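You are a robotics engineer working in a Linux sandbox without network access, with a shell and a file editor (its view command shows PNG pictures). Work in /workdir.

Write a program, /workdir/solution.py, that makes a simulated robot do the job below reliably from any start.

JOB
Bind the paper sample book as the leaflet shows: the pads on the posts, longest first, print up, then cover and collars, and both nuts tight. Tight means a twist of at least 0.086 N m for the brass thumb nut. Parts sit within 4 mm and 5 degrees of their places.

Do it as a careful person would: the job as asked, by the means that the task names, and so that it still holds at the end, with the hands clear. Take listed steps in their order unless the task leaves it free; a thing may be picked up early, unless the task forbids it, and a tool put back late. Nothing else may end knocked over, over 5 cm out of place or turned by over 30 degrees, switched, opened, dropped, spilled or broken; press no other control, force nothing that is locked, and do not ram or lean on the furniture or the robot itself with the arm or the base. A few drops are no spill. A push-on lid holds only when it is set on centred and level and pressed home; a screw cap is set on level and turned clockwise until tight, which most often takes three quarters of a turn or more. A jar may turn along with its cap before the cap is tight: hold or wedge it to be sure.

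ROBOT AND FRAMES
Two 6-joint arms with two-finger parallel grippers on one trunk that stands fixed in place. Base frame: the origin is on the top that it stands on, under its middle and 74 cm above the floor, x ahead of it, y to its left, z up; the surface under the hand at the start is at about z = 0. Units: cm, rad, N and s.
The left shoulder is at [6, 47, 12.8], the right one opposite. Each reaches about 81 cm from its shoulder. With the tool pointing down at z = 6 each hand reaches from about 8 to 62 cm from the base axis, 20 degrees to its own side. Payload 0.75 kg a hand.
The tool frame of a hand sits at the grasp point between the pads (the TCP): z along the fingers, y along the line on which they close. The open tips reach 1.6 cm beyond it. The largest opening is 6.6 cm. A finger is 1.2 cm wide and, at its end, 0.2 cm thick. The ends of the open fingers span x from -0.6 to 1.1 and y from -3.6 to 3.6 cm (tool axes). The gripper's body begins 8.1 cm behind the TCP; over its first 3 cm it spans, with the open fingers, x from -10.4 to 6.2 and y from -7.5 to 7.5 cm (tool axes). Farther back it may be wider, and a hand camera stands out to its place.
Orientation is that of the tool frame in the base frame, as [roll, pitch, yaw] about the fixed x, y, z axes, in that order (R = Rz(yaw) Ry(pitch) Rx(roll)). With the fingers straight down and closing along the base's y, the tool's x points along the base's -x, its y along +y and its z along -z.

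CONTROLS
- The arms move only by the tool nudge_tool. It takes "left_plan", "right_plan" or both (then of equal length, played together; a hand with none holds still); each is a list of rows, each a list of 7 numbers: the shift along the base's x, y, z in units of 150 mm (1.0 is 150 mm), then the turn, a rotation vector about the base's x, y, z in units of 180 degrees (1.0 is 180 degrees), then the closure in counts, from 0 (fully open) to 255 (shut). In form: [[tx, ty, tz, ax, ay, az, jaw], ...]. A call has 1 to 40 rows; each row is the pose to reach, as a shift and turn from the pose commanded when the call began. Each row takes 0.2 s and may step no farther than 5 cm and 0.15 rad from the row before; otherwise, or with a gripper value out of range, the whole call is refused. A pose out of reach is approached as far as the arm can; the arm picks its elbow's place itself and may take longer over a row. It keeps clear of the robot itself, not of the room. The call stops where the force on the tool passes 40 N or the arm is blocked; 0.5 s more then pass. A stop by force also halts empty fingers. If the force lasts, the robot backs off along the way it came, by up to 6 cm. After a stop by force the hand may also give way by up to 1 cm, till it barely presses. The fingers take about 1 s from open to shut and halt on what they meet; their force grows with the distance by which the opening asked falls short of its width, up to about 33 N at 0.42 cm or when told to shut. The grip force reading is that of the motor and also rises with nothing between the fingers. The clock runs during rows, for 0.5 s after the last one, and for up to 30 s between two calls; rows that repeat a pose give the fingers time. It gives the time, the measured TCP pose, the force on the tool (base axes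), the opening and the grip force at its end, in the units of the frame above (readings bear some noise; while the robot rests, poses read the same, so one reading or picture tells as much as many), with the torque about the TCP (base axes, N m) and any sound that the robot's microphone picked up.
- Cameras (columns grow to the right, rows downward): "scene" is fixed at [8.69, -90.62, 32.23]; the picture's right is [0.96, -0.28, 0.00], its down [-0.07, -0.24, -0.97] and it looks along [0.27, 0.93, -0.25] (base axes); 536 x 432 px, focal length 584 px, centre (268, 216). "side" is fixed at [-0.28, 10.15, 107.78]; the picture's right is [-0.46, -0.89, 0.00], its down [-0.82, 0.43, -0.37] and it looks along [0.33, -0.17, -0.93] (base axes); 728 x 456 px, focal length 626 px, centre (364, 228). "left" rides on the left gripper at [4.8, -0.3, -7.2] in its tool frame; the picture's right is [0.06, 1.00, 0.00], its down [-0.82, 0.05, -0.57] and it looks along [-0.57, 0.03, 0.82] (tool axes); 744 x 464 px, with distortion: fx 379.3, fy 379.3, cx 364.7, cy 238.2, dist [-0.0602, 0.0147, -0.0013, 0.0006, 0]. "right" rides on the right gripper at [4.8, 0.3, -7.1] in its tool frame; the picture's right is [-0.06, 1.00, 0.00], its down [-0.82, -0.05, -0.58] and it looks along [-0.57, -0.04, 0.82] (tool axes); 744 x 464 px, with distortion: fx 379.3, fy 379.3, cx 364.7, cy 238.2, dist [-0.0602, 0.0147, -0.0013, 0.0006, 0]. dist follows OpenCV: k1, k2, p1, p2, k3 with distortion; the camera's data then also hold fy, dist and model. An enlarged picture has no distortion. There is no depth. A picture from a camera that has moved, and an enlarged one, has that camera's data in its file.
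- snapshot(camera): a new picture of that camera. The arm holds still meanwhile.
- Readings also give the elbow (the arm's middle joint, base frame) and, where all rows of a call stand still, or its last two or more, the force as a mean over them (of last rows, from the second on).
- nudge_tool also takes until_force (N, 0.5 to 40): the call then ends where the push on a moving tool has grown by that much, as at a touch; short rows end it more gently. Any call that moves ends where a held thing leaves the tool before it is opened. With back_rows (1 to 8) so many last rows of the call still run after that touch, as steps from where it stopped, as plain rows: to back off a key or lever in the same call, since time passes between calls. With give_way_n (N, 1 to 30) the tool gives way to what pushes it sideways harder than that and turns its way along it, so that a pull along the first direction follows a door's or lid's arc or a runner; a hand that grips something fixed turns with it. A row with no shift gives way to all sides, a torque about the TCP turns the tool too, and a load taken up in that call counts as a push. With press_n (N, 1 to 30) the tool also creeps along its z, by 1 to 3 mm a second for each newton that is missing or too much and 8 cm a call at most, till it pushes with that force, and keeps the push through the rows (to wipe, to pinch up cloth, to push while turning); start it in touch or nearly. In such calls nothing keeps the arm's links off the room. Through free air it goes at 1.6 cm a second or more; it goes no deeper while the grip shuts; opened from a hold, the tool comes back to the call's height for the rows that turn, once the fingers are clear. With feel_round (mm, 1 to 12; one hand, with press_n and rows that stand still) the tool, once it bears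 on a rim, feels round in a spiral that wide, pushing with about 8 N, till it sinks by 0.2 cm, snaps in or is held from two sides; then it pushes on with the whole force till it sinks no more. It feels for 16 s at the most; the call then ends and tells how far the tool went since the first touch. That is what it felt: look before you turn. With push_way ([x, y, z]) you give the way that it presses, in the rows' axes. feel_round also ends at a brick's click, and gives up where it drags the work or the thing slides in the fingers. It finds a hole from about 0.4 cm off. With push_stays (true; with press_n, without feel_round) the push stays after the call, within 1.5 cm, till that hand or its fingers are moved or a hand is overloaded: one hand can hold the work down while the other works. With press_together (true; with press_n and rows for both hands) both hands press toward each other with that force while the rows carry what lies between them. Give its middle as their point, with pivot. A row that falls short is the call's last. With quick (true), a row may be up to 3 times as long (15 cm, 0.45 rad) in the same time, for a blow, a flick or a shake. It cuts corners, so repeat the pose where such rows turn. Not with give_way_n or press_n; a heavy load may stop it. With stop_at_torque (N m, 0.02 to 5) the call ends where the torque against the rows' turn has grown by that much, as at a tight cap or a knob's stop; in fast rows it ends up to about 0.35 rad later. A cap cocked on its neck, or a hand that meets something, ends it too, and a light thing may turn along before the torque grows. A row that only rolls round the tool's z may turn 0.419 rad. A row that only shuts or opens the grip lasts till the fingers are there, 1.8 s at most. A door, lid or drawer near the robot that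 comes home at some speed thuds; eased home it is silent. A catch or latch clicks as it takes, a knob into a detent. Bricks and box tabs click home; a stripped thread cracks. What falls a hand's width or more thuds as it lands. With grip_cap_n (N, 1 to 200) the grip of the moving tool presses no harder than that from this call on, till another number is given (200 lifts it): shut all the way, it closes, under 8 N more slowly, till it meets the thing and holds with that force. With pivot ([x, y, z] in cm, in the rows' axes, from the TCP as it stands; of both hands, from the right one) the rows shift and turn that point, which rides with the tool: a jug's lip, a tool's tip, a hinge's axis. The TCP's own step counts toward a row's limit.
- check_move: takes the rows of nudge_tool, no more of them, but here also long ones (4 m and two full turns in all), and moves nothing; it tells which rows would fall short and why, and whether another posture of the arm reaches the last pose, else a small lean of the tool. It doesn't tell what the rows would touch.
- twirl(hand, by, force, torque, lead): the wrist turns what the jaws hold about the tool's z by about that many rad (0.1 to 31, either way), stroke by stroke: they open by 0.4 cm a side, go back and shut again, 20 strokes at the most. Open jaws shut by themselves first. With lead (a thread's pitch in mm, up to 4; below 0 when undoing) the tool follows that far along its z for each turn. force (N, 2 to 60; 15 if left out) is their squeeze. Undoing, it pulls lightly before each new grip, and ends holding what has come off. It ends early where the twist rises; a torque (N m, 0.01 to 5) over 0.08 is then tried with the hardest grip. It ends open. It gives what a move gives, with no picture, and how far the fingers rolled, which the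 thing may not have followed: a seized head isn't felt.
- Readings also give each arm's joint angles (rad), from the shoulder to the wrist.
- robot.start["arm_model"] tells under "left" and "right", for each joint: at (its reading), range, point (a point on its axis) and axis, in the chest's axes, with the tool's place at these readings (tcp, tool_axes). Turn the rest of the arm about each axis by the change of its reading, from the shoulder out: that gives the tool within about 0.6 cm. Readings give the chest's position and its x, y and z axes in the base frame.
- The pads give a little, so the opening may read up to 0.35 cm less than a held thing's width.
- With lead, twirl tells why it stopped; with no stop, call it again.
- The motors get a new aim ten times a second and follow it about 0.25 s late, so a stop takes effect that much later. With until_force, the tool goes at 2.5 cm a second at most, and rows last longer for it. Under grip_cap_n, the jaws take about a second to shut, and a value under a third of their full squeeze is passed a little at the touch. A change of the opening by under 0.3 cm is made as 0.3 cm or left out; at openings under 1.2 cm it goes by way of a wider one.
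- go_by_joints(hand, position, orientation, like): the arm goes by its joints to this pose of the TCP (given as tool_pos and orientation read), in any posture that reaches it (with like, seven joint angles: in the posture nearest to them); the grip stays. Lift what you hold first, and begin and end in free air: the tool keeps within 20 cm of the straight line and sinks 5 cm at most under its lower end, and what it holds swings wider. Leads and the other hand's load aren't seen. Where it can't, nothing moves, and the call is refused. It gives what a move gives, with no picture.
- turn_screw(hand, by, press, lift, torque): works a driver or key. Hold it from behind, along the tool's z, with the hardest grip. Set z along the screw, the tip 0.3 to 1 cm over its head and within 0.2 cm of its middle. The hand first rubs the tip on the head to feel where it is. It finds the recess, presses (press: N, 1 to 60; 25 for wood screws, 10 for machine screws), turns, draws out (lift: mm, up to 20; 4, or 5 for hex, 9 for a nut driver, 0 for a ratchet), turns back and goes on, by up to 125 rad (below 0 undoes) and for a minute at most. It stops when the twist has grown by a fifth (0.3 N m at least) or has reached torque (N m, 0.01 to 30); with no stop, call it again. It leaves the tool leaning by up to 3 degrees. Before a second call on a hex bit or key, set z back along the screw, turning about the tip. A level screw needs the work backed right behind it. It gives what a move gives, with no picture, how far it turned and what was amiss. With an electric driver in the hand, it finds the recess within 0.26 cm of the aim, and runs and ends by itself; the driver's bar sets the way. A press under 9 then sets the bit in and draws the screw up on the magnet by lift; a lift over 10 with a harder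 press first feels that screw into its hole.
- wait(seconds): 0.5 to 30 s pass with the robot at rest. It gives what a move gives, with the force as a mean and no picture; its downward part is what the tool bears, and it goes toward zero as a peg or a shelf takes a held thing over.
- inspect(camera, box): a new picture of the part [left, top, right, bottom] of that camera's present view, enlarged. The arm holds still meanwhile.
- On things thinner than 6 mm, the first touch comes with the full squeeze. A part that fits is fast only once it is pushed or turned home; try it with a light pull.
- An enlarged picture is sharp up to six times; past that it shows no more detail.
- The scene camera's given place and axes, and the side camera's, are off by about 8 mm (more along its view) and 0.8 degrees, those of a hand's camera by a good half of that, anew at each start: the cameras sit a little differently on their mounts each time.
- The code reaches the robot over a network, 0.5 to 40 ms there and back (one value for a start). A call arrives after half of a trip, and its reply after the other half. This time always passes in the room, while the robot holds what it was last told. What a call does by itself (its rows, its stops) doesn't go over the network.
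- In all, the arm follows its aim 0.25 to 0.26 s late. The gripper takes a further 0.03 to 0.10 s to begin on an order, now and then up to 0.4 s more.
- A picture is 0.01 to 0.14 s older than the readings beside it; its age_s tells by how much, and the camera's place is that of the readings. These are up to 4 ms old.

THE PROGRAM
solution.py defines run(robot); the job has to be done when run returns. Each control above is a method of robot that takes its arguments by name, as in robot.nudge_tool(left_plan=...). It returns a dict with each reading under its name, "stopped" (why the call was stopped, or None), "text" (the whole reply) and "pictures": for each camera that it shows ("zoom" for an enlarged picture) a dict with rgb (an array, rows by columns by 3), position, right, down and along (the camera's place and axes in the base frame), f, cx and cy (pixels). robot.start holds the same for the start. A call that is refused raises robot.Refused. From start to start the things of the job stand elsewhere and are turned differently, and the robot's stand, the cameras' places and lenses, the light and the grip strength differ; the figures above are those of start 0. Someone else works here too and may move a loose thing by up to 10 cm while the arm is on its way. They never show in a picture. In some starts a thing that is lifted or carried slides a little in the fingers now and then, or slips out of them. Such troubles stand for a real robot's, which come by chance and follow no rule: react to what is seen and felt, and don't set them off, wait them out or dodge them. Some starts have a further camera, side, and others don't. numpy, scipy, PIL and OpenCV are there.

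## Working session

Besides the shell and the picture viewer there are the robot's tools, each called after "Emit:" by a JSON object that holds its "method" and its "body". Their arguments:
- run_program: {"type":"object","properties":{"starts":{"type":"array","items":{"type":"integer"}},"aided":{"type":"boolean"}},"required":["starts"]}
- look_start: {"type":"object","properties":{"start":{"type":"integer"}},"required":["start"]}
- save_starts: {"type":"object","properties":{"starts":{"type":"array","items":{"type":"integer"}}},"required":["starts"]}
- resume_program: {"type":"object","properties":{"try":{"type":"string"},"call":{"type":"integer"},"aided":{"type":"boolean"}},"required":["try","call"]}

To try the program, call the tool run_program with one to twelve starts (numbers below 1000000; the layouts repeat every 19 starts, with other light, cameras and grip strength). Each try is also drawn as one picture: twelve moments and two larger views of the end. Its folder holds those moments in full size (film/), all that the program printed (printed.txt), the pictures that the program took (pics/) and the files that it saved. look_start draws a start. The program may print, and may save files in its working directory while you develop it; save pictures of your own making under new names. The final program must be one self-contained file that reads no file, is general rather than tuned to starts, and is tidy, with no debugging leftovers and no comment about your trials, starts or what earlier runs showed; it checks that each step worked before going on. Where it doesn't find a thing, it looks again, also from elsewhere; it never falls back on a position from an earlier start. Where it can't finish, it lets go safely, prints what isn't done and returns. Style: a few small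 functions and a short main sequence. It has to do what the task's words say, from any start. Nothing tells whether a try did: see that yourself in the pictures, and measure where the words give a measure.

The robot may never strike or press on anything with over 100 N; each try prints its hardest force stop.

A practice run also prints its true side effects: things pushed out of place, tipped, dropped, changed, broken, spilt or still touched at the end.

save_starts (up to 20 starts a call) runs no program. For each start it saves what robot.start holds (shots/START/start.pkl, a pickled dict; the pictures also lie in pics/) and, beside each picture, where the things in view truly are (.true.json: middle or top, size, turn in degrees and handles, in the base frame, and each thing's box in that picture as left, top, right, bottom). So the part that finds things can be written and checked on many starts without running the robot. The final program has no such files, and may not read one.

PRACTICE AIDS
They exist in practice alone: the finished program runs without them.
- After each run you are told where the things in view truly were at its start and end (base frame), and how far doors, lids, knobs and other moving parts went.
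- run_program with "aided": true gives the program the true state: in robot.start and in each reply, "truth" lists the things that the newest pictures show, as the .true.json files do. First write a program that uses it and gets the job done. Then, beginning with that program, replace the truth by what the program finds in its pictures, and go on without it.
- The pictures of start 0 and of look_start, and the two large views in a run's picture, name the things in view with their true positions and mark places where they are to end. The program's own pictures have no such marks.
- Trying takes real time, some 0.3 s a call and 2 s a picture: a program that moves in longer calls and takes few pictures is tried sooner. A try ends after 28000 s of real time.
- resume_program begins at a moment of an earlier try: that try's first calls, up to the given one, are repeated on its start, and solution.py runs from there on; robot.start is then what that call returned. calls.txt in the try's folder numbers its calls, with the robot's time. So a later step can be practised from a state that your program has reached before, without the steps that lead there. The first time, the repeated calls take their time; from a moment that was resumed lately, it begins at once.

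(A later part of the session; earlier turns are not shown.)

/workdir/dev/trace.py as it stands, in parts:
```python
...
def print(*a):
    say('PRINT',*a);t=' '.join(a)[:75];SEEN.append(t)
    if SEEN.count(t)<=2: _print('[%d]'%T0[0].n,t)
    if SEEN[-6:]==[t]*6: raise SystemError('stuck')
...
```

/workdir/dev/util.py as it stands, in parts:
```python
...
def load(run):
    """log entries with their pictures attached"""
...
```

```bash
cd /workdir; cat dev/calls.py; python dev/calls.py runs/033_start132 right 535 576 j | cut -c1-260
```

```text
import pickle,sys,numpy as np
run,side,a,b=sys.argv[1],sys.argv[2],int(sys.argv[3]),int(sys.argv[4])
for e in pickle.load(open(run+'/log.pkl','rb')):
    r=e['rep']
    if a<=e['n']<=b and e['name']!='note':
        p=e['args'].get(side+'_plan')
        s='' if p is None else '%2d rows %s'%(len(p),(np.array(p[-1][:6])*[15,15,15,180,180,180]).round(1))
        print(e['n'],e['name'][:5],s,r.get(side+'_tool_pos'),r.get(side+'_wrist_force'),r.get(side+'_opening'),np.round(r.get(side+'_joint angles',[]),2) if len(sys.argv)>5 else '',(r.get('stopped') or '')[:50])
535 inspe  None None None [] 
536 nudge 21 rows [ -1.6   1.1  -2.5  -1.1 -16.2  75.7] [32.1, 0.41, 11.9] [-0.2, -1.7, 0.8] 2.7 [1.06 0.69 0.   0.89 0.03 1.54 0.46] 
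537 nudge  6 rows [ 0.3  0.   3.7  0.8 -0.7  0.3] [32.21, 0.48, 15.39] [-6.6, -11.9, -4.0] 2.7 [1.06 0.7  0.   0.75 0.03 1.66 0.45] 
538 inspe  None None None [] 
539 nudge  9 rows [ -0.5   0.2 -10.2  -0.7   1.   -2.2] [32.01, 0.7, 5.89] [1.1, 2.1, 2.9] 2.7 [1.06 0.73 0.   1.02 0.03 1.37 0.49] 
540 inspe  None None None [] 
541 nudge  4 rows [-0.2 -0.1 -1.3 -0.8  0.9 -0.2] [31.64, 0.55, 4.3] [-1.0, -2.1, 1.1] 2.7 [1.06 0.74 0.   1.04 0.04 1.35 0.49] 
542 nudge  4 rows [ 0.4 -0.3 -0.3 -0.4 -0.2 -0.3] [31.68, 0.43, 4.13] [0.7, 2.7, 3.5] 2.7 [1.06 0.75 0.   1.04 0.04 1.35 0.49] 
543 nudge  4 rows [-0.  -0.  -0.1 -0.   0.1  0.4] [31.68, 0.32, 4.05] [1.0, 1.3, 2.9] 2.7 [1.06 0.75 0.   1.04 0.03 1.36 0.49] 
544 nudge  4 rows [-0.1  0.  -0.1  0.   0.2 -0. ] [31.65, 0.4, 3.85] [1.3, 3.0, 2.9] 2.7 [1.06 0.75 0.   1.05 0.04 1.35 0.49] 
545 nudge  7 rows [ 0.  -0.1 -1.6 -0.1 -0.2 -0. ] [31.72, 0.31, 2.34] [2.0, 2.3, 2.3] 2.7 [1.06 0.76 0.   1.08 0.03 1.31 0.48] 
546 nudge  5 rows [-0.3  0.1 -0.1 -0.   0.2 -0.1] [31.6, 0.3, 2.11] [2.5, 3.4, 3.1] 2.7 [1.06 0.77 0.   1.08 0.04 1.3  0.48] 
547 nudge  4 rows [ 0.1 -0.1 -0.  -0.3 -0.5  0. ] [31.65, 0.14, 2.03] [0.6, -1.4, 2.7] 2.7 [1.06 0.77 0.   1.08 0.03 1.31 0.49] 
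548 nudge  5 rows [ 0.1 -0.1  0.   0.2  0.4 -0. ] [31.45, 0.04, 1.88] [-3.3, -3.4, 1.2] 2.7 [1.06 0.77 0.   1.09 0.04 1.31 0.49] 
549 nudge  6 rows [-0.   0.1  3.6  0.1 -0.5  0.5] [31.41, -0.11, 3.35] [-1.0, -1.4, -3.8] 1.18 [1.06 0.77 0.   1.04 0.03 1.38 0.48] 
550 nudge  6 rows [-0.1 -0.2  1.5 -1.3  0.7  0.4] [31.44, -0.21, 5.17] [-2.1, -4.0, -3.9] 2.7 [1.06 0.77 0.   0.98 0.03 1.46 0.48] 
551 nudge  6 rows [-0.  -0.   6.6  0.7 -0.3  0.6] [31.64, 0.05, 11.24] [-1.6, -1.4, -4.1] 2.7 [1.06 0.76 0.   0.78 0.03 1.67 0.47] 
552 nudge  4 rows [ 0.1  0.1  2.5 -2.5  1.3  0.6] [31.82, 0.26, 15.9] [-7.8, -13.4, -4.7] 2.7 [1.06 0.84 0.   0.49 0.03 1.89 0.47] 
553 nudge 22 rows [ -5.4 -39.7  11.4   3.9  -3.6 -31.2] [31.86, 0.31, 18.54] [-1.7, -4.4, -0.6] 2.7 [1.06 0.92 0.   0.24 0.03 2.03 0.47] 
554 nudge  [31.86, 0.32, 18.55] [-0.8, -2.2, -1.0] 2.7 [1.06 0.92 0.   0.23 0.03 2.04 0.47] 
555 snaps  None None None [] 
556 nudge  [31.93, 0.43, 18.27] [-0.4, 0.0, 0.9] 2.7 [1.06 0.94 0.   0.2  0.03 2.05 0.47] 
557 snaps  None None None [] 
558 nudge  [31.93, 0.43, 18.22] [-0.2, 0.0, 0.9] 2.7 [1.06 0.94 0.   0.2  0.03 2.05 0.47] 
559 snaps  None None None [] 
560 nudge  [31.94, 0.41, 18.19] [0.0, -0.1, -0.2] 2.7 [1.06 0.94 0.   0.2  0.03 2.05 0.47] 
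561 snaps  None None None [] 
562 nudge  [31.94, 0.4, 18.15] [0.1, -0.5, -0.8] 2.7 [1.06 0.94 0.   0.2  0.03 2.05 0.47] 
563 snaps  None None None [] 
564 nudge  [32.51, 0.1, 18.13] [1.5, -0.5, -0.8] 2.7 [1.05 0.94 0.   0.2  0.03 2.05 0.47] 
565 snaps  None None None [] 
566 nudge  [32.08, 0.35, 18.12] [0.9, 0.1, -0.3] 2.7 [1.06 0.94 0.   0.2  0.03 2.05 0.47] 
567 snaps  None None None [] 
568 nudge  [32.04, 0.37, 18.09] [0.5, 0.1, 0.3] 2.7 [1.06 0.94 0.   0.2  0.03 2.05 0.47] 
569 nudge 36 rows [  5.3 -10.4   2.1   0.4  13.   -5.5] [32.04, 0.37, 18.09] [-0.4, 0.0, 0.0] 2.7 [1.06 0.94 0.   0.2  0.03 2.05 0.47] 
570 snaps  None None None [] 
```

```bash
cd /workdir; python dev/calls.py runs/033_start117 left 216 228 j | cut -c1-260; echo; sed -n 170,186p runs/033_start125/trace.txt | cut -c1-200; python dev/calls.py runs/033_start125 left 402 424 j | cut -c1-260
```

```text
216 snaps  None None None [] 
217 nudge 13 rows [-15.3 -19.9  -3.1  -3.8 -10.8   3.8] [23.06, -9.89, 11.55] [-1.9, 13.9, -3.2] 6.59 [ 1.42  0.83  0.    0.71 -0.42  1.47  1.52] 
218 nudge  4 rows [-0.1 -0.1 -0.1  0.  -0.2 -0.1] [22.77, -10.07, 11.59] [-0.8, 5.6, 0.0] 6.59 [ 1.42  0.84  0.    0.7  -0.43  1.47  1.53] 
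219 nudge  6 rows [ 0.1  0.2  0.5 -0.6  0.2 -0. ] [22.75, -10.14, 11.63] [-0.2, -1.9, 1.4] 6.59 [ 1.42  0.84  0.    0.69 -0.43  1.47  1.53] 
220 snaps  None None None [] 
221 nudge  6 rows [ 4.   0.  -7.1  3.2  0.9 -0.2] [26.55, -9.94, 4.92] [-3.8, 13.4, -0.5] 6.59 [ 1.36  0.95  0.    0.7  -0.42  1.39  1.48] 
222 snaps  None None None [] 
223 nudge  4 rows [-0.  -0.1  2.1 -1.9 -0.9 -0.1] [26.57, -10.01, 4.72] [3.0, -15.8, -0.5] 6.59 [ 1.36  0.95  0.    0.7  -0.42  1.38  1.49] 
224 nudge  6 rows [-0.2  0.5 -5.   4.2  0.5 -0.2] [26.48, -9.54, 2.02] [-2.8, 14.1, -0.8] 6.59 [ 1.36  0.98  0.    0.74 -0.43  1.35  1.5 ] 
225 nudge  6 rows [-0.  -0.   0.4 -0.4  0.1 -0.1] [26.45, -9.55, 1.97] [1.3, -5.1, 3.2] 5.4 [ 1.36  0.98  0.    0.74 -0.43  1.35  1.5 ] 
226 nudge  6 rows [-0.1 -0.1  6.1 -3.2 -0.5  0.1] [26.32, -9.58, 5.76] [0.0, 0.7, -4.8] 5.4 [ 1.36  0.94  0.    0.69 -0.42  1.42  1.48] 
227 snaps  None None None [] 
228 nudge 15 rows [ 3.6 19.6  2.7  2.2 -0.7 -5.7] [29.89, 9.54, 10.43] [2.7, -6.7, -0.6] 5.4 [ 1.17  0.22  0.    1.77 -0.46  0.98  1.36] 

[383]   press [0.2 0.4 0.4] [0.2 0.1 0.1] [6.9, -6.8, 0.7]
[388]   fit ok 0.86 [-0.7  0.8 -0.8] [0.1 0.1 0.1] at [40.23 10.37  6.86]
[388] STATE 388
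[391]   examine0 ok 1.00 [0.1 1.  1.2] [-0. -0. -0.] at [ 46.51 -29.65   0.42]
[391] PLAN collar right from [ 46.5 -29.7   0.4] -0.0 tilt 24.0 to [40.3  8.4  7.2] 31.0 True
[394]   fit ok 1.00 [-0.7  0.2  0.2] [ 0. -0.  0.] at [ 46.44 -29.64   0.44]
[396]   fit ok 1.00 [ 0.3 -0.2 -0.2] [-0.  0. -0.] at [ 46.47 -29.65   0.42]
[398]   press [-1.1 -0.4 -0.1] [ 0.1 -0.1  0.2] [1.8, -0.1, 3.3]
[399]   grip 255 1.33 [ 46.17 -29.74   1.96]
[401]   held ok 0.85 [ 0.  -0.2  0.5] [-0.2  0.1  0. ] at [ 46.5  -29.73   4.61]
[404]   posts ok 0.89 [0.6 1.1 0.5] [-0.  -0.  -0.2] at [40.29 10.35  1.05]
[404]   held ok 0.82 [-0.2 -0.   0.1] [ 0.1  0.2 -0. ] at [41.11  8.86 10.23]
[405]   hover [-1.5 -1.1 18.9] [ 5.2 -2.8  0.3]
[407]   sink 0.13 [39.91  8.39 10.63] [0.0, 0.1, 1.7]
[417]   settle [ 1.6  0.6 -3.5] [ 3.4 -3.  -0.3]
[421]   sink 0.52 [40.32  8.51  9.77] [-3.5, -5.9, 12.2]
[422]   held BAD 0.12 [-9.2 -5.7  3.9] [ 0.1 -0.5  0. ] at [39.8   8.1   8.66]
402 nudge  [27.53, 40.0, 24.87] [2.2, -0.6, 1.2] 6.58 [ 0.34 -0.45  0.    1.94 -0.03  1.63  0.35] 
403 nudge  [27.51, 40.01, 24.88] [1.3, -1.2, -0.2] 6.58 [ 0.34 -0.45  0.    1.94 -0.03  1.63  0.35] 
404 inspe  None None None [] 
405 nudge  [27.5, 40.01, 24.89] [1.9, -0.2, 0.4] 6.58 [ 0.34 -0.45  0.    1.94 -0.03  1.63  0.35] 
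406 nudge  [27.5, 40.02, 24.89] [2.7, 0.2, -0.4] 6.58 [ 0.34 -0.45  0.    1.94 -0.03  1.63  0.35] 
407 nudge  [27.49, 40.03, 24.9] [2.1, -0.9, -0.3] 6.58 [ 0.34 -0.45  0.    1.94 -0.03  1.63  0.35] 
408 nudge  [27.49, 40.03, 24.9] [0.7, -1.2, 0.8] 6.58 [ 0.34 -0.45  0.    1.94 -0.03  1.63  0.35] 
409 nudge  [27.48, 40.03, 24.91] [1.4, -0.2, 0.5] 6.58 [ 0.34 -0.45  0.    1.94 -0.03  1.63  0.35] 
410 nudge  [27.48, 40.03, 24.91] [1.0, -1.3, 1.0] 6.58 [ 0.34 -0.46  0.    1.94 -0.03  1.63  0.35] 
411 nudge  [27.47, 40.04, 24.92] [1.8, 0.2, 0.0] 6.58 [ 0.34 -0.46  0.    1.94 -0.03  1.63  0.35] 
412 nudge  [27.47, 40.04, 24.93] [0.2, 0.3, 0.6] 6.58 [ 0.34 -0.46  0.    1.94 -0.03  1.63  0.35] 
413 nudge  [27.47, 40.04, 24.93] [0.3, 0.0, 0.3] 6.58 [ 0.34 -0.46  0.    1.94 -0.03  1.63  0.35] 
414 nudge  [27.46, 40.04, 24.94] [0.4, -0.4, 0.2] 6.58 [ 0.34 -0.46  0.    1.94 -0.03  1.63  0.35] 
415 nudge  [27.46, 40.04, 24.94] [1.0, -0.6, -0.3] 6.58 [ 0.34 -0.46  0.    1.94 -0.03  1.63  0.35] 
416 nudge  [27.46, 40.04, 24.95] [0.9, 0.3, 0.5] 6.58 [ 0.34 -0.46  0.    1.94 -0.03  1.63  0.35] 
417 nudge  [27.45, 40.04, 24.95] [0.5, 0.2, 0.7] 6.58 [ 0.34 -0.46  0.    1.94 -0.03  1.63  0.35] 
418 nudge  [27.44, 40.04, 24.94] [1.3, 0.8, 0.2] 6.58 [ 0.34 -0.46  0.    1.94 -0.03  1.63  0.35] 
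419 nudge  [27.44, 40.04, 24.94] [0.7, 0.0, -0.1] 6.58 [ 0.34 -0.46  0.    1.94 -0.03  1.63  0.35] 
420 nudge  [27.44, 40.04, 24.94] [-0.5, -0.3, -0.1] 6.58 [ 0.34 -0.46  0.    1.94 -0.03  1.63  0.35] 
421 nudge  [27.44, 40.04, 24.95] [0.5, -0.5, 0.0] 6.58 [ 0.34 -0.46  0.    1.94 -0.03  1.63  0.35] 
422 inspe  None None None [] 
423 nudge  [27.43, 40.04, 24.95] [0.9, -0.6, 0.0] 6.58 [ 0.34 -0.46  0.    1.94 -0.03  1.63  0.35] 
424 nudge  [27.43, 40.04, 24.95] [0.4, -1.2, 0.5] 6.58 [ 0.34 -0.46  0.    1.94 -0.03  1.63  0.35] 
```

```bash
cd /workdir; python dev/calls.py runs/033_start132 right 498 537 j | cut -c1-260; python - <<'E'
import pickle
for e in pickle.load(open('runs/033_start132/log.pkl','rb')):
    if e['n'] in (533,534,536,553,569) and e['name']!='note': print(e['n'],e['rep'].get('text','')[:900],'\n')
    if e['n']==0: print(e['rep']['arm_model']['right']['range'])
E
```

```text
498 inspe  None None None [] 
499 nudge 17 rows [-22.7 -28.   -2.3  -6.1  22.   30.3] [17.7, -35.67, 12.09] [3.6, 4.8, 0.3] 2.7 [ 0.69 -0.46  0.    2.4   0.07  1.4   0.11] 
500 nudge  4 rows [ 0.  -0.1 -1.5 -0.3  0.7 -0.2] [17.64, -36.05, 10.76] [0.8, 0.5, 3.5] 2.7 [ 0.67 -0.45  0.    2.44  0.07  1.35  0.09] 
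501 inspe  None None None [] 
502 nudge  5 rows [ 0.3  0.2  4.6  0.8 -1.4  0.2] [17.66, -36.03, 14.6] [0.2, 0.2, -3.4] 2.7 [ 0.66 -0.5   0.    2.34  0.07  1.5   0.09] 
503 nudge 14 rows [-2.  -1.  -0.3  9.1 -9.5 45.3] [15.88, -36.97, 14.83] [3.1, 1.6, 1.7] 2.7 [ 0.74 -0.75  0.    2.46  0.03  1.42 -0.61] 
504 nudge  5 rows [-0.1  0.1 -4.7 -0.4  0.8 -0.3] [15.73, -36.95, 10.49] [-0.7, 0.5, 2.9] 2.7 [ 0.76 -0.71  0.    2.59  0.03  1.24 -0.61] 
505 nudge  6 rows [ 0.1  0.1  0.5  0.6 -0.9  0.1] [15.75, -36.94, 10.39] [0.6, 2.7, -0.6] 2.7 [ 0.76 -0.71  0.    2.59  0.03  1.24 -0.61] 
506 inspe  None None None [] 
507 nudge  6 rows [-0.2 -0.3 -7.2 -0.9  0.8 -1.4] [15.86, -36.91, 6.88] [0.4, -0.1, 3.3] 2.7 [ 0.76 -0.64  0.    2.68  0.03  1.08 -0.6 ] 
508 inspe  None None None [] 
509 nudge  7 rows [ 0.3  0.5 10.1  1.7 -1.3  1. ] [15.98, -36.9, 16.27] [0.4, -0.2, -4.5] 2.7 [ 0.74 -0.77  0.    2.42  0.04  1.45 -0.62] 
510 nudge 20 rows [ 11.6  -2.6  11.5  -0.7   4.3 -75.5] [27.62, -39.2, 28.04] [-3.6, -0.7, -5.2] 2.7 [ 0.32 -0.42  0.    1.81  0.03  1.74  0.28] 
511 nudge  [27.67, -39.19, 28.11] [-3.3, -0.8, -3.0] 2.7 [ 0.32 -0.42  0.    1.8   0.03  1.74  0.28] 
512 inspe  None None None [] 
513 nudge  5 rows [-0.4 -0.  -0.6  0.8 -1.3  1. ] [27.59, -39.08, 27.47] [4.7, 2.4, 4.6] 2.7 [ 0.32 -0.43  0.    1.84  0.04  1.71  0.27] 
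514 nudge  [27.55, -39.1, 27.42] [3.0, 1.5, 3.5] 2.7 [ 0.32 -0.44  0.    1.84  0.04  1.71  0.27] 
515 nudge  [27.52, -39.1, 27.41] [4.0, 1.7, 2.9] 2.7 [ 0.32 -0.44  0.    1.84  0.04  1.71  0.27] 
516 inspe  None None None [] 
517 nudge  [27.51, -39.1, 27.4] [3.1, 1.2, 2.3] 2.7 [ 0.32 -0.44  0.    1.84  0.04  1.71  0.27] 
518 inspe  None None None [] 
519 nudge  [27.5, -39.1, 27.4] [2.9, 1.6, 1.4] 2.7 [ 0.32 -0.44  0.    1.84  0.04  1.71  0.27] 
520 nudge  [27.49, -39.11, 27.39] [3.3, 1.7, 1.3] 2.7 [ 0.32 -0.44  0.    1.84  0.04  1.7   0.27] 
521 nudge  [27.48, -39.11, 27.39] [2.1, 0.9, 1.4] 2.7 [ 0.32 -0.44  0.    1.84  0.04  1.7   0.27] 
522 nudge  [27.47, -39.11, 27.39] [1.8, 0.7, 1.6] 2.7 [ 0.32 -0.44  0.    1.84  0.04  1.7   0.27] 
523 nudge  [27.48, -39.12, 27.37] [2.0, 1.5, 1.2] 2.7 [ 0.32 -0.44  0.    1.85  0.04  1.7   0.27] 
524 nudge  [27.48, -39.12, 27.37] [2.4, 0.6, 0.5] 2.7 [ 0.32 -0.44  0.    1.85  0.04  1.7   0.27] 
525 inspe  None None None [] 
526 nudge  [27.47, -39.12, 27.37] [2.2, 1.0, 0.4] 2.7 [ 0.32 -0.44  0.    1.85  0.04  1.7   0.27] 
527 nudge  [27.46, -39.12, 27.38] [2.2, 0.5, 0.4] 2.7 [ 0.32 -0.44  0.    1.85  0.04  1.7   0.27] 
528 nudge  [27.46, -39.12, 27.38] [1.7, 1.4, 0.7] 2.7 [ 0.32 -0.44  0.    1.85  0.04  1.7   0.27] 
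529 nudge  [27.45, -39.12, 27.38] [1.5, 1.2, 0.7] 2.7 [ 0.32 -0.44  0.    1.85  0.04  1.7   0.27] 
530 nudge  [27.45, -39.13, 27.39] [1.1, -0.5, 0.2] 2.7 [ 0.32 -0.44  0.    1.85  0.04  1.7   0.27] 
531 nudge  [27.44, -39.13, 27.39] [0.1, 0.6, -0.1] 2.7 [ 0.32 -0.44  0.    1.85  0.04  1.7   0.27] 
532 nudge  [27.44, -39.13, 27.4] [1.4, 0.5, 0.7] 2.7 [ 0.32 -0.44  0.    1.85  0.04  1.7   0.27] 
533 nudge  [27.43, -39.13, 27.41] [0.9, 0.8, -0.1] 2.7 [ 0.32 -0.44  0.    1.85  0.04  1.7   0.27] 
534 nudge 19 rows [  6.2  38.6 -12.6   5.1  15.7 -44.5] [33.65, -0.65, 14.22] [-7.5, -10.4, -3.8] 2.7 [0.95 0.64 0.   0.91 0.24 1.53 1.68] 
535 inspe  None None None [] 
536 nudge 21 rows [ -1.6   1.1  -2.5  -1.1 -16.2  75.7] [32.1, 0.41, 11.9] [-0.2, -1.7, 0.8] 2.7 [1.06 0.69 0.   0.89 0.03 1.54 0.46] 
537 nudge  6 rows [ 0.3  0.   3.7  0.8 -0.7  0.3] [32.21, 0.48, 15.39] [-6.6, -11.9, -4.0] 2.7 [1.06 0.7  0.   0.75 0.03 1.66 0.45] 
[[-3.05433, 3.05433], [-1.81514, 1.22173], [0.0, 0.0], [0.03491, 3.10669], [-3.05433, 3.05433], [-1.8326, 2.19911], [-3.05433, 3.05433]]
533 time: 891.6
left_tool_pos: [26.66, 40.77, 24.66]
left_orientation: [3.1, -0.03, -3.098]
left_wrist_force: [4.7, -2.7, 1.7]
left_moment: [-0.09, -0.17, 0.04]
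left_opening: 2.7
left_grip_force: 0.1
left_joint angles: [0.319, -0.443, 0.0, 1.943, -0.03, 1.686, 0.358]
left_elbow: [-1.1, 49.3, 42.49]
right_tool_pos: [27.43, -39.13, 27.41]
right_orientation: [3.098, 0.019, -3.088]
right_wrist_force: [0.9, 0.8, -0.1]
right_moment: [-0.02, 0.04, -0.02]
right_opening: 2.7
right_grip_force: 0.0
right_joint angles: [0.319, -0.44, 0.0, 1.847, 0.038, 1.705, 0.271]
right_elbow: [-1.0, -49.3, 42.49]
left joints allow a turn about the tool's z of: [3.316, -2.618]
chest position: [0.02, 0.03, 12.81]
chest axes: [[1.0, 0.0, 0.0], [0.0, 1.0, 0.0], [0.0, 0.0, 1.0]] 

534 time: 896.0
left_tool_pos: [26.59, 40.83, 24.66]
left_orientation: [3.098, -0.031, -3.098]
left_wrist_force: [4.2, -1.5, 1.8]
left_moment: [-0.1, -0.14, -0.03]
left_opening: 2.7
left_grip_force: 0.2
left_joint angles: [0.319, -0.445, 0.0, 1.944, -0.03, 1.688, 0.358]
left_elbow: [-1.2, 49.41, 42.4]
right_tool_pos: [33.65, -0.65, 14.22]
right_orientation: [3.117, -0.237, 2.407]
right_wrist_force: [-7.5, -10.4, -3.8]
right_moment: [0.05, -0.07, 0.0]
right_opening: 2.7
right_grip_force: 0.0
right_joint angles: [0.946, 0.644, 0.0, 0.913, 0.236, 1.534, 1.681]
right_elbow: [19.29, -28.5, 33.22]
right joints allow a turn about the tool's z of: [1.222, -4.712]
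chest position: [0.02, 0.03, 12.81]
chest axes: [[1.0, 0.0, 0.0], [0.0, 1.0, 0.0], [0.0, 0.0, 1.0]] 

536 time: 901.2
left_tool_pos: [26.54, 40.87, 24.66]
left_orientation: [3.098, -0.031, -3.098]
left_wrist_force: [3.9, -2.7, 2.3]
left_moment: [0.09, 0.04, 0.02]
left_opening: 2.7
left_grip_force: 0.0
left_joint angles: [0.318, -0.447, 0.0, 1.946, -0.03, 1.689, 0.358]
left_elbow: [-1.2, 49.41, 42.4]
right_tool_pos: [32.1, 0.41, 11.9]
right_orientation: [3.105, 0.005, -2.543]
right_wrist_force: [-0.2, -1.7, 0.8]
right_moment: [0.12, 0.0, -0.03]
right_opening: 2.7
right_grip_force: 0.0
right_joint angles: [1.056, 0.691, 0.0, 0.888, 0.031, 1.543, 0.457]
right_elbow: [17.71, -26.3, 32.09]
right joints allow a turn about the tool's z of: [2.443, -3.491]
chest position: [0.02, 0.03, 12.81]
chest axes: [[1.0, 0.0, 0.0], [0.0, 1.0, 0.0], [0.0, 0.0, 1.0]] 

553 time: 925.0
left_tool_pos: [26.43, 40.95, 24.71]
left_orientation: [3.101, -0.028, -3.094]
left_wrist_force: [1.2, 0.0, -0.6]
left_moment: [0.02, 0.0, 0.03]
left_opening: 2.7
left_grip_force: 0.0
left_joint angles: [0.314, -0.454, 0.0, 1.948, -0.028, 1.688, 0.358]
left_elbow: [-1.41, 49.41, 42.39]
right_tool_pos: [31.86, 0.31, 18.54]
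right_orientation: [3.14, -0.052, -2.539]
right_wrist_force: [-1.7, -4.4, -0.6]
right_moment: [0.14, -0.05, 0.03]
right_opening: 2.7
right_grip_force: 0.0
right_joint angles: [1.061, 0.915, 0.0, 0.241, 0.028, 2.033, 0.471]
right_elbow: [19.41, -23.13, 26.42]
right hand out of reach, approached as far as the arm can: row 2 (row 2: the arm is stretched; short by 2.4 cm and 0.017 rad)
right joints allow a turn about the tool's z of: [2.443, -3.491]
chest position: [0.02, 0.03, 12.81]
chest axes: [[1.0, 0.0, 0.0], [0.0, 1.0, 0.0], [0.0, 0.0, 1.0]] 

569 time: 950.8
left_tool_pos: [27.05, 41.43, 25.26]
left_orientation: [3.119, 0.016, -3.075]
left_wrist_force: [-2.8, 0.1, -3.8]
left_moment: [0.1, 0.19, -0.01]
left_opening: 2.7
left_grip_force: 0.1
left_joint angles: [0.283, -0.468, 0.0, 1.941, -0.026, 1.663, 0.347]
left_elbow: [-1.9, 49.3, 42.28]
right_tool_pos: [32.04, 0.37, 18.09]
right_orientation: [-3.141, -0.057, -2.543]
right_wrist_force: [-0.4, 0.0, 0.0]
right_moment: [-0.02, -0.01, -0.01]
right_opening: 2.7
right_grip_force: 0.1
right_joint angles: [1.059, 0.941, 0.0, 0.204, 0.03, 2.049, 0.471]
right_elbow: [19.6, -22.81, 25.7]
right hand out of reach, approached as far as the arm can: row 1 (row 1: the arm is stretched; short by 3.7 cm and 0.035 rad)
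right joints allow a turn about the tool's z of: [2.443, -3.491]
chest position: [0.02, 0.03, 12.81]
chest axes: [[1.0, 0.0, 0.0], [0.0, 1.0, 0.0], [0.0, 0.0, 1.0]] 
```

```bash
cd /workdir; python - <<'E'
import pickle,glob,re,collections
for run in sorted(glob.glob('runs/03[23]_*')):
    for e in pickle.load(open(run+'/log.pkl','rb')):
        t=e['rep'].get('text','') if e['name']!='note' else ''
        for l in t.split('\n'):
            if l and not re.match(r'(time|left_|right_|chest|left joints|right joints|Picture|picture)',l) and e['name']=='nudge_tool':
                print(run[5:],e['n'],l[:220], sorted(k for k in e['rep'] if not k.startswith(('left_','right_')))[:0])
E
```

```text
032_start105 226 stopped in row 7 (right hand): the held thing left the tool; the commanded pose is now the measured one []
032_start105 544 stopped in row 33 (right hand): the torque grew by the amount asked; the commanded pose is now the measured one []
032_start105 556 stopped in row 3 (right hand): the torque grew by the amount asked; the commanded pose is now the measured one []
032_start105 575 stopped in row 3 (right hand): the torque grew by the amount asked; the commanded pose is now the measured one []
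032_start105 587 stopped in row 3 (right hand): the torque grew by the amount asked; the commanded pose is now the measured one []
032_start105 752 stopped in row 32 (right hand): the torque grew by the amount asked; the commanded pose is now the measured one []
032_start105 764 stopped in row 7 (right hand): the torque grew by the amount asked; the commanded pose is now the measured one []
032_start105 776 stopped in row 2 (right hand): the torque grew by the amount asked; the commanded pose is now the measured one []
032_start107 550 stopped in row 22 (left hand): the torque grew by the amount asked; the commanded pose is now the measured one []
032_start107 562 stopped in row 3 (left hand): the torque grew by the amount asked; the commanded pose is now the measured one []
032_start107 574 stopped in row 4 (left hand): the torque grew by the amount asked; the commanded pose is now the measured one []
032_start107 715 stopped in row 24 (left hand): the torque grew by the amount asked; the commanded pose is now the measured one []
032_start107 727 stopped in row 3 (left hand): the torque grew by the amount asked; the commanded pose is now the measured one []
032_start107 739 stopped in row 3 (left hand): the torque grew by the amount asked; the commanded pose is now the measured one []
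032_start109 464 stopped in row 28 (right hand): the torque grew by the amount asked; the commanded pose is now the measured one []
032_start109 487 stopped in row 3 (right hand): the torque grew by the amount asked; the commanded pose is now the measured one []
032_start109 499 stopped in row 3 (right hand): the torque grew by the amount asked; the commanded pose is now the measured one []
032_start109 511 stopped in row 3 (right hand): the torque grew by the amount asked; the commanded pose is now the measured one []
032_start109 532 right hand out of reach, approached as far as the arm can: row 2 (row 2: the arm can't take that pose from this posture; short by 0.8 cm and 0.035 rad) []
032_start110 518 stopped in row 25 (right hand): the torque grew by the amount asked; the commanded pose is now the measured one []
032_start110 547 stopped in row 3 (right hand): the torque grew by the amount asked; the commanded pose is now the measured one []
032_start110 559 stopped in row 3 (right hand): the torque grew by the amount asked; the commanded pose is now the measured one []
032_start110 571 stopped in row 3 (right hand): the torque grew by the amount asked; the commanded pose is now the measured one []
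032_start110 583 stopped in row 3 (right hand): the torque grew by the amount asked; the commanded pose is now the measured one []
032_start110 615 stopped in row 3 (right hand): the torque grew by the amount asked; the commanded pose is now the measured one []
032_start110 737 stopped in row 11 (left hand): the torque grew by the amount asked; the commanded pose is now the measured one []
032_start110 749 stopped in row 6 (left hand): the torque grew by the amount asked; the commanded pose is now the measured one []
032_start110 761 stopped in row 3 (left hand): the torque grew by the amount asked; the commanded pose is now the measured one []
032_start112 570 stopped in row 29 (right hand): the torque grew by the amount asked; the commanded pose is now the measured one []
032_start112 582 stopped in row 3 (right hand): the torque grew by the amount asked; the commanded pose is now the measured one []
032_start112 594 stopped in row 3 (right hand): the torque grew by the amount asked; the commanded pose is now the measured one []
032_start112 622 left hand out of reach, approached as far as the arm can: row 4 (row 4: the arm would meet the robot's body; short by 0.4 cm and 0.0 rad) []
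032_start112 696 stopped in row 33 (right hand): the torque grew by the amount asked; the commanded pose is now the measured one []
032_start112 708 stopped in row 3 (right hand): the torque grew by the amount asked; the commanded pose is now the measured one []
032_start112 728 stopped in row 3 (right hand): the torque grew by the amount asked; the commanded pose is now the measured one []
032_start112 740 stopped in row 3 (right hand): the torque grew by the amount asked; the commanded pose is now the measured one []
032_start114 189 stopped in row 6 (right hand): the held thing left the tool; the commanded pose is now the measured one []
032_start114 265 stopped in row 4 (right hand): the held thing left the tool; the commanded pose is now the measured one []
032_start114 570 stopped in row 28 (right hand): the torque grew by the amount asked; the commanded pose is now the measured one []
032_start114 588 stopped in row 3 (right hand): the torque grew by the amount asked; the commanded pose is now the measured one []
032_start114 600 stopped in row 2 (right hand): the torque grew by the amount asked; the commanded pose is now the measured one []
032_start114 802 stopped in row 13 (left hand): the torque grew by the amount asked; the commanded pose is now the measured one []
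032_start114 828 stopped in row 3 (left hand): the torque grew by the amount asked; the commanded pose is now the measured one []
032_start114 840 stopped in row 2 (left hand): the torque grew by the amount asked; the commanded pose is now the measured one []
032_start96 572 stopped in row 17 (left hand): the torque grew by the amount asked; the commanded pose is now the measured one []
032_start96 584 stopped in row 2 (left hand): the torque grew by the amount asked; the commanded pose is now the measured one []
032_start96 596 stopped in row 2 (left hand): the torque grew by the amount asked; the commanded pose is now the measured one []
032_start96 678 stopped in row 19 (left hand): the torque grew by the amount asked; the commanded pose is now the measured one []
032_start96 690 stopped in row 3 (left hand): the torque grew by the amount asked; the commanded pose is now the measured one []
032_start96 702 stopped in row 3 (left hand): the torque grew by the amount asked; the commanded pose is now the measured one []
032_start96 714 stopped in row 3 (left hand): the torque grew by the amount asked; the commanded pose is now the measured one []
032_start99 581 stopped in row 27 (right hand): the torque grew by the amount asked; the commanded pose is now the measured one []
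032_start99 593 stopped in row 3 (right hand): the torque grew by the amount asked; the commanded pose is now the measured one []
032_start99 605 stopped in row 3 (right hand): the torque grew by the amount asked; the commanded pose is now the measured one []
032_start99 700 stopped in row 33 (right hand): the torque grew by the amount asked; the commanded pose is now the measured one []
032_start99 712 stopped in row 3 (right hand): the torque grew by the amount asked; the commanded pose is now the measured one []
032_start99 724 stopped in row 3 (right hand): the torque grew by the amount asked; the commanded pose is now the measured one []
033_start116 124 stopped in row 9 (left hand): the held thing left the tool; the commanded pose is now the measured one []
033_start116 318 stopped in row 7 (right hand): the held thing left the tool; the commanded pose is now the measured one []
033_start116 745 stopped in row 35 (left hand): the torque grew by the amount asked; the commanded pose is now the measured one []
033_start116 769 stopped in row 3 (left hand): the torque grew by the amount asked; the commanded pose is now the measured one []
033_start116 781 stopped in row 3 (left hand): the torque grew by the amount asked; the commanded pose is now the measured one []
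033_start116 903 stopped in row 25 (left hand): the torque grew by the amount asked; the commanded pose is now the measured one []
033_start116 915 stopped in row 3 (left hand): the torque grew by the amount asked; the commanded pose is now the measured one []
033_start116 927 stopped in row 3 (left hand): the torque grew by the amount asked; the commanded pose is now the measured one []
033_start117 132 stopped in row 11 (left hand): the held thing left the tool; the commanded pose is now the measured one []
033_start117 243 stops so far: 1, the hardest at 40 N []
033_start117 243 stopped in row 5 (left hand): the force on the tool passed its limit at 40 N (the readings are from after the stop); the commanded pose is now the measured one []
033_start117 245 stops so far: 1, the hardest at 40 N []
033_start117 246 stops so far: 1, the hardest at 40 N []
033_start117 247 stops so far: 1, the hardest at 40 N []
033_start117 248 stops so far: 1, the hardest at 40 N []
033_start117 250 stops so far: 1, the hardest at 40 N []
033_start117 251 stops so far: 1, the hardest at 40 N []
033_start117 253 stops so far: 1, the hardest at 40 N []
033_start117 255 stops so far: 1, the hardest at 40 N []
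033_start117 256 stops so far: 1, the hardest at 40 N []
033_start117 257 stops so far: 1, the hardest at 40 N []
033_start117 258 stops so far: 1, the hardest at 40 N []
033_start117 259 stops so far: 1, the hardest at 40 N []
033_start117 261 stops so far: 1, the hardest at 40 N []
033_start117 263 stops so far: 1, the hardest at 40 N []
033_start117 264 stops so far: 1, the hardest at 40 N []
033_start117 265 stops so far: 1, the hardest at 40 N []
033_start117 266 stops so far: 1, the hardest at 40 N []
033_start117 267 stops so far: 1, the hardest at 40 N []
033_start117 268 stops so far: 1, the hardest at 40 N []
033_start117 269 stops so far: 1, the hardest at 40 N []
033_start117 270 stops so far: 1, the hardest at 40 N []
033_start117 271 stops so far: 1, the hardest at 40 N []
033_start117 273 stops so far: 1, the hardest at 40 N []
033_start117 274 stops so far: 1, the hardest at 40 N []
033_start117 275 stops so far: 1, the hardest at 40 N []
033_start117 276 stops so far: 1, the hardest at 40 N []
033_start117 277 stops so far: 1, the hardest at 40 N []
033_start117 279 stops so far: 1, the hardest at 40 N []
033_start117 280 stops so far: 1, the hardest at 40 N []
033_start117 282 stops so far: 1, the hardest at 40 N []
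033_start117 284 stops so far: 1, the hardest at 40 N []
033_start117 285 stops so far: 1, the hardest at 40 N []
033_start117 286 stops so far: 1, the hardest at 40 N []
033_start117 287 stops so far: 1, the hardest at 40 N []
033_start117 288 stops so far: 1, the hardest at 40 N []
033_start117 290 stops so far: 1, the hardest at 40 N []
033_start117 292 stops so far: 1, the hardest at 40 N []
033_start117 293 stops so far: 1, the hardest at 40 N []
033_start117 294 stops so far: 1, the hardest at 40 N []
033_start117 295 stops so far: 1, the hardest at 40 N []
033_start117 296 stops so far: 1, the hardest at 40 N []
033_start117 297 stops so far: 1, the hardest at 40 N []
033_start117 299 stops so far: 1, the hardest at 40 N []
033_start117 300 stops so far: 1, the hardest at 40 N []
033_start117 301 stops so far: 1, the hardest at 40 N []
033_start117 302 stops so far: 1, the hardest at 40 N []
033_start117 303 stops so far: 1, the hardest at 40 N []
033_start117 305 stops so far: 1, the hardest at 40 N []
033_start117 306 stops so far: 1, the hardest at 40 N []
033_start117 307 stops so far: 1, the hardest at 40 N []
033_start117 309 stops so far: 1, the hardest at 40 N []
033_start117 311 stops so far: 1, the hardest at 40 N []
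033_start117 312 stops so far: 1, the hardest at 40 N []
033_start117 313 stops so far: 1, the hardest at 40 N []
033_start117 314 stops so far: 1, the hardest at 40 N []
033_start117 315 stops so far: 1, the hardest at 40 N []
033_start117 317 stops so far: 1, the hardest at 40 N []
033_start117 318 stops so far: 1, the hardest at 40 N []
033_start117 319 stops so far: 1, the hardest at 40 N []
033_start117 320 stops so far: 1, the hardest at 40 N []
033_start117 321 stops so far: 1, the hardest at 40 N []
033_start117 322 stops so far: 1, the hardest at 40 N []
033_start117 323 stops so far: 1, the hardest at 40 N []
033_start117 324 stops so far: 1, the hardest at 40 N []
033_start117 325 stops so far: 1, the hardest at 40 N []
033_start117 326 stops so far: 1, the hardest at 40 N []
033_start117 327 stops so far: 1, the hardest at 40 N []
033_start117 328 stops so far: 1, the hardest at 40 N []
033_start117 329 stops so far: 1, the hardest at 40 N []
033_start117 330 stops so far: 1, the hardest at 40 N []
033_start117 332 stops so far: 1, the hardest at 40 N []
033_start117 334 stops so far: 1, the hardest at 40 N []
033_start117 335 stops so far: 1, the hardest at 40 N []
033_start117 336 stops so far: 1, the hardest at 40 N []
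033_start117 337 stops so far: 1, the hardest at 40 N []
033_start117 338 stops so far: 1, the hardest at 40 N []
033_start117 340 stops so far: 1, the hardest at 40 N []
033_start117 341 stops so far: 1, the hardest at 40 N []
033_start117 343 stops so far: 1, the hardest at 40 N []
033_start117 344 stops so far: 1, the hardest at 40 N []
033_start117 345 stops so far: 1, the hardest at 40 N []
033_start117 346 stops so far: 1, the hardest at 40 N []
033_start117 347 stops so far: 1, the hardest at 40 N []
033_start117 348 stops so far: 1, the hardest at 40 N []
033_start117 349 stops so far: 1, the hardest at 40 N []
033_start117 350 stops so far: 1, the hardest at 40 N []
033_start117 352 stops so far: 1, the hardest at 40 N []
033_start117 353 stops so far: 1, the hardest at 40 N []
033_start117 354 stops so far: 1, the hardest at 40 N []
033_start117 355 stops so far: 1, the hardest at 40 N []
033_start117 356 stops so far: 1, the hardest at 40 N []
033_start117 358 stops so far: 1, the hardest at 40 N []
033_start117 359 stops so far: 1, the hardest at 40 N []
033_start117 361 stops so far: 1, the hardest at 40 N []
033_start117 363 stops so far: 1, the hardest at 40 N []
033_start117 364 stops so far: 1, the hardest at 40 N []
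033_start117 365 stops so far: 1, the hardest at 40 N []
033_start117 366 stops so far: 1, the hardest at 40 N []
033_start117 368 stops so far: 1, the hardest at 40 N []
033_start117 369 stops so far: 1, the hardest at 40 N []
033_start117 371 stops so far: 1, the hardest at 40 N []
033_start117 372 stops so far: 1, the hardest at 40 N []
033_start117 373 stops so far: 1, the hardest at 40 N []
033_start117 374 stops so far: 1, the hardest at 40 N []
033_start117 375 stops so far: 1, the hardest at 40 N []
033_start117 376 stops so far: 1, the hardest at 40 N []
033_start117 377 stops so far: 1, the hardest at 40 N []
033_start117 378 stops so far: 1, the hardest at 40 N []
< truncated lines 177-394 >
... N []
033_start117 644 stops so far: 1, the hardest at 40 N []
033_start117 645 stops so far: 1, the hardest at 40 N []
033_start117 646 stops so far: 1, the hardest at 40 N []
033_start117 647 stops so far: 1, the hardest at 40 N []
033_start117 648 stops so far: 1, the hardest at 40 N []
033_start117 650 stops so far: 1, the hardest at 40 N []
033_start117 651 stops so far: 1, the hardest at 40 N []
033_start117 653 stops so far: 1, the hardest at 40 N []
033_start117 655 stops so far: 1, the hardest at 40 N []
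033_start117 656 stops so far: 1, the hardest at 40 N []
033_start117 657 stops so far: 1, the hardest at 40 N []
033_start117 658 stops so far: 1, the hardest at 40 N []
033_start117 659 stops so far: 1, the hardest at 40 N []
033_start117 660 stops so far: 1, the hardest at 40 N []
033_start117 661 stops so far: 1, the hardest at 40 N []
033_start117 663 stops so far: 1, the hardest at 40 N []
033_start117 664 stops so far: 1, the hardest at 40 N []
033_start117 666 stops so far: 1, the hardest at 40 N []
033_start117 667 stops so far: 1, the hardest at 40 N []
033_start117 668 stops so far: 1, the hardest at 40 N []
033_start117 669 stops so far: 1, the hardest at 40 N []
033_start117 670 stops so far: 1, the hardest at 40 N []
033_start117 672 stops so far: 1, the hardest at 40 N []
033_start117 673 stops so far: 1, the hardest at 40 N []
033_start117 674 stops so far: 1, the hardest at 40 N []
033_start117 675 stops so far: 1, the hardest at 40 N []
033_start117 676 stops so far: 1, the hardest at 40 N []
033_start117 678 stops so far: 1, the hardest at 40 N []
033_start117 679 stops so far: 1, the hardest at 40 N []
033_start117 680 stops so far: 1, the hardest at 40 N []
033_start117 681 stops so far: 1, the hardest at 40 N []
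033_start117 682 stops so far: 1, the hardest at 40 N []
033_start117 683 stops so far: 1, the hardest at 40 N []
033_start117 684 stops so far: 1, the hardest at 40 N []
033_start117 685 stops so far: 1, the hardest at 40 N []
033_start117 686 stops so far: 1, the hardest at 40 N []
033_start117 688 stops so far: 1, the hardest at 40 N []
033_start117 689 stops so far: 1, the hardest at 40 N []
033_start117 690 stops so far: 1, the hardest at 40 N []
033_start117 691 stops so far: 1, the hardest at 40 N []
033_start117 693 stops so far: 1, the hardest at 40 N []
033_start117 694 stops so far: 1, the hardest at 40 N []
033_start117 695 stops so far: 1, the hardest at 40 N []
033_start117 696 stops so far: 1, the hardest at 40 N []
033_start117 698 stops so far: 1, the hardest at 40 N []
033_start117 699 stops so far: 1, the hardest at 40 N []
033_start117 700 stops so far: 1, the hardest at 40 N []
033_start117 701 stops so far: 1, the hardest at 40 N []
033_start117 703 stops so far: 1, the hardest at 40 N []
033_start117 704 stops so far: 1, the hardest at 40 N []
033_start117 705 stops so far: 1, the hardest at 40 N []
033_start117 706 stops so far: 1, the hardest at 40 N []
033_start117 708 stops so far: 1, the hardest at 40 N []
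033_start117 709 stops so far: 1, the hardest at 40 N []
033_start117 710 stops so far: 1, the hardest at 40 N []
033_start117 711 stops so far: 1, the hardest at 40 N []
033_start117 712 stops so far: 1, the hardest at 40 N []
033_start117 713 stops so far: 1, the hardest at 40 N []
033_start117 714 stops so far: 1, the hardest at 40 N []
033_start117 715 stops so far: 1, the hardest at 40 N []
033_start117 716 stops so far: 1, the hardest at 40 N []
033_start117 717 stops so far: 1, the hardest at 40 N []
033_start117 718 stops so far: 1, the hardest at 40 N []
033_start117 719 stops so far: 1, the hardest at 40 N []
033_start117 721 stops so far: 1, the hardest at 40 N []
033_start117 722 stops so far: 1, the hardest at 40 N []
033_start117 723 stops so far: 1, the hardest at 40 N []
033_start117 723 stopped in row 18 (left hand): the torque grew by the amount asked; the commanded pose is now the measured one []
033_start117 725 stops so far: 1, the hardest at 40 N []
033_start117 726 stops so far: 1, the hardest at 40 N []
033_start117 727 stops so far: 1, the hardest at 40 N []
033_start117 728 stops so far: 1, the hardest at 40 N []
033_start117 729 stops so far: 1, the hardest at 40 N []
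033_start117 730 stops so far: 1, the hardest at 40 N []
033_start117 731 stops so far: 1, the hardest at 40 N []
033_start117 733 stops so far: 1, the hardest at 40 N []
033_start117 734 stops so far: 1, the hardest at 40 N []
033_start117 735 stops so far: 1, the hardest at 40 N []
033_start117 735 stopped in row 3 (left hand): the torque grew by the amount asked; the commanded pose is now the measured one []
033_start117 737 stops so far: 1, the hardest at 40 N []
033_start117 738 stops so far: 1, the hardest at 40 N []
033_start117 739 stops so far: 1, the hardest at 40 N []
033_start117 740 stops so far: 1, the hardest at 40 N []
033_start117 741 stops so far: 1, the hardest at 40 N []
033_start117 742 stops so far: 1, the hardest at 40 N []
033_start117 743 stops so far: 1, the hardest at 40 N []
033_start117 745 stops so far: 1, the hardest at 40 N []
033_start117 746 stops so far: 1, the hardest at 40 N []
033_start117 747 stops so far: 1, the hardest at 40 N []
033_start117 747 stopped in row 3 (left hand): the torque grew by the amount asked; the commanded pose is now the measured one []
033_start117 749 stops so far: 1, the hardest at 40 N []
033_start117 750 stops so far: 1, the hardest at 40 N []
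033_start117 751 stops so far: 1, the hardest at 40 N []
033_start117 752 stops so far: 1, the hardest at 40 N []
033_start117 753 stops so far: 1, the hardest at 40 N []
033_start117 754 stops so far: 1, the hardest at 40 N []
033_start117 755 stops so far: 1, the hardest at 40 N []
033_start117 756 stops so far: 1, the hardest at 40 N []
033_start117 757 stops so far: 1, the hardest at 40 N []
033_start119 567 stopped in row 19 (left hand): the torque grew by the amount asked; the commanded pose is now the measured one []
033_start119 579 stopped in row 3 (left hand): the torque grew by the amount asked; the commanded pose is now the measured one []
033_start119 591 stopped in row 3 (left hand): the torque grew by the amount asked; the commanded pose is now the measured one []
033_start119 603 stopped in row 3 (left hand): the torque grew by the amount asked; the commanded pose is now the measured one []
033_start119 615 stopped in row 5 (left hand): the torque grew by the amount asked; the commanded pose is now the measured one []
033_start119 707 stopped in row 20 (left hand): the torque grew by the amount asked; the commanded pose is now the measured one []
033_start119 719 stopped in row 3 (left hand): the torque grew by the amount asked; the commanded pose is now the measured one []
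033_start119 731 stopped in row 3 (left hand): the torque grew by the amount asked; the commanded pose is now the measured one []
033_start120 516 stopped in row 21 (left hand): the torque grew by the amount asked; the commanded pose is now the measured one []
033_start120 528 stopped in row 5 (left hand): the torque grew by the amount asked; the commanded pose is now the measured one []
033_start120 550 stopped in row 3 (left hand): the torque grew by the amount asked; the commanded pose is now the measured one []
033_start120 706 stopped in row 20 (left hand): the torque grew by the amount asked; the commanded pose is now the measured one []
033_start120 718 stopped in row 5 (left hand): the torque grew by the amount asked; the commanded pose is now the measured one []
033_start120 730 stopped in row 3 (left hand): the torque grew by the amount asked; the commanded pose is now the measured one []
033_start120 742 stopped in row 3 (left hand): the torque grew by the amount asked; the commanded pose is now the measured one []
033_start120 763 stopped in row 3 (left hand): the torque grew by the amount asked; the commanded pose is now the measured one []
033_start120 775 stopped in row 3 (left hand): the torque grew by the amount asked; the commanded pose is now the measured one []
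033_start120 787 stopped in row 3 (left hand): the torque grew by the amount asked; the commanded pose is now the measured one []
033_start120 799 stopped in row 3 (left hand): the torque grew by the amount asked; the commanded pose is now the measured one []
033_start120 811 stopped in row 3 (left hand): the torque grew by the amount asked; the commanded pose is now the measured one []
033_start121 581 stopped in row 34 (right hand): the torque grew by the amount asked; the commanded pose is now the measured one []
033_start121 593 stopped in row 2 (right hand): the torque grew by the amount asked; the commanded pose is now the measured one []
033_start121 605 stopped in row 3 (right hand): the torque grew by the amount asked; the commanded pose is now the measured one []
033_start121 702 stopped in row 32 (right hand): the torque grew by the amount asked; the commanded pose is now the measured one []
033_start121 714 stopped in row 6 (right hand): the torque grew by the amount asked; the commanded pose is now the measured one []
033_start121 726 stopped in row 3 (right hand): the torque grew by the amount asked; the commanded pose is now the measured one []
033_start122 572 stopped in row 29 (right hand): the torque grew by the amount asked; the commanded pose is now the measured one []
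033_start122 584 stopped in row 3 (right hand): the torque grew by the amount asked; the commanded pose is now the measured one []
033_start122 596 stopped in row 3 (right hand): the torque grew by the amount asked; the commanded pose is now the measured one []
033_start122 685 stopped in row 7 (right hand): the torque grew by the amount asked; the commanded pose is now the measured one []
033_start122 697 stopped in row 3 (right hand): the torque grew by the amount asked; the commanded pose is now the measured one []
033_start122 709 stopped in row 3 (right hand): the torque grew by the amount asked; the commanded pose is now the measured one []
033_start123 523 stopped in row 19 (left hand): the torque grew by the amount asked; the commanded pose is now the measured one []
033_start123 535 stopped in row 3 (left hand): the torque grew by the amount asked; the commanded pose is now the measured one []
033_start123 547 stopped in row 3 (left hand): the torque grew by the amount asked; the commanded pose is now the measured one []
033_start123 659 stopped in row 20 (left hand): the torque grew by the amount asked; the commanded pose is now the measured one []
033_start123 671 stopped in row 3 (left hand): the torque grew by the amount asked; the commanded pose is now the measured one []
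033_start123 696 stopped in row 2 (left hand): the torque grew by the amount asked; the commanded pose is now the measured one []
033_start125 581 stopped in row 15 (left hand): the torque grew by the amount asked; the commanded pose is now the measured one []
033_start125 593 stopped in row 3 (left hand): the torque grew by the amount asked; the commanded pose is now the measured one []
033_start125 605 stopped in row 3 (left hand): the torque grew by the amount asked; the commanded pose is now the measured one []
033_start125 617 stopped in row 3 (left hand): the torque grew by the amount asked; the commanded pose is now the measured one []
033_start125 728 stopped in row 18 (left hand): the torque grew by the amount asked; the commanded pose is now the measured one []
033_start125 740 stopped in row 3 (left hand): the torque grew by the amount asked; the commanded pose is now the measured one []
033_start125 752 stopped in row 3 (left hand): the torque grew by the amount asked; the commanded pose is now the measured one []
033_start127 548 stopped in row 16 (left hand): the torque grew by the amount asked; the commanded pose is now the measured one []
033_start127 567 stopped in row 3 (left hand): the torque grew by the amount asked; the commanded pose is now the measured one []
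033_start127 579 stopped in row 3 (left hand): the torque grew by the amount asked; the commanded pose is now the measured one []
033_start127 674 stopped in row 19 (left hand): the torque grew by the amount asked; the commanded pose is now the measured one []
033_start127 686 stopped in row 2 (left hand): the torque grew by the amount asked; the commanded pose is now the measured one []
033_start127 698 stopped in row 2 (left hand): the torque grew by the amount asked; the commanded pose is now the measured one []
033_start128 69 stopped in row 7 (left hand): the held thing left the tool; the commanded pose is now the measured one []
033_start128 604 stopped in row 26 (right hand): the torque grew by the amount asked; the commanded pose is now the measured one []
033_start128 637 stopped in row 7 (right hand): the torque grew by the amount asked; the commanded pose is now the measured one []
033_start128 653 stopped in row 3 (right hand): the torque grew by the amount asked; the commanded pose is now the measured one []
033_start128 815 stopped in row 21 (left hand): the torque grew by the amount asked; the commanded pose is now the measured one []
033_start128 827 stopped in row 3 (left hand): the torque grew by the amount asked; the commanded pose is now the measured one []
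033_start128 839 stopped in row 3 (left hand): the torque grew by the amount asked; the commanded pose is now the measured one []
033_start130 552 stopped in row 19 (left hand): the torque grew by the amount asked; the commanded pose is now the measured one []
033_start130 564 stopped in row 3 (left hand): the torque grew by the amount asked; the commanded pose is now the measured one []
033_start130 576 stopped in row 3 (left hand): the torque grew by the amount asked; the commanded pose is now the measured one []
033_start130 663 stopped in row 20 (left hand): the torque grew by the amount asked; the commanded pose is now the measured one []
033_start130 675 stopped in row 3 (left hand): the torque grew by the amount asked; the commanded pose is now the measured one []
033_start130 687 stopped in row 5 (left hand): the torque grew by the amount asked; the commanded pose is now the measured one []
033_start132 507 right hand out of reach, approached as far as the arm can: row 4 (row 4: the arm would meet the robot's body; short by 1.9 cm and 0.0 rad) []
033_start132 553 right hand out of reach, approached as far as the arm can: row 2 (row 2: the arm is stretched; short by 2.4 cm and 0.017 rad) []
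033_start132 564 left hand out of reach, approached as far as the arm can: row 14 (row 14: the arm would meet the other arm; short by 0.9 cm and 0.017 rad) []
033_start132 564 the right wrist leant on something, up to 11 N []
033_start132 566 the right wrist leant on something, up to 11 N []
033_start132 569 right hand out of reach, approached as far as the arm can: row 1 (row 1: the arm is stretched; short by 3.7 cm and 0.035 rad) []
```

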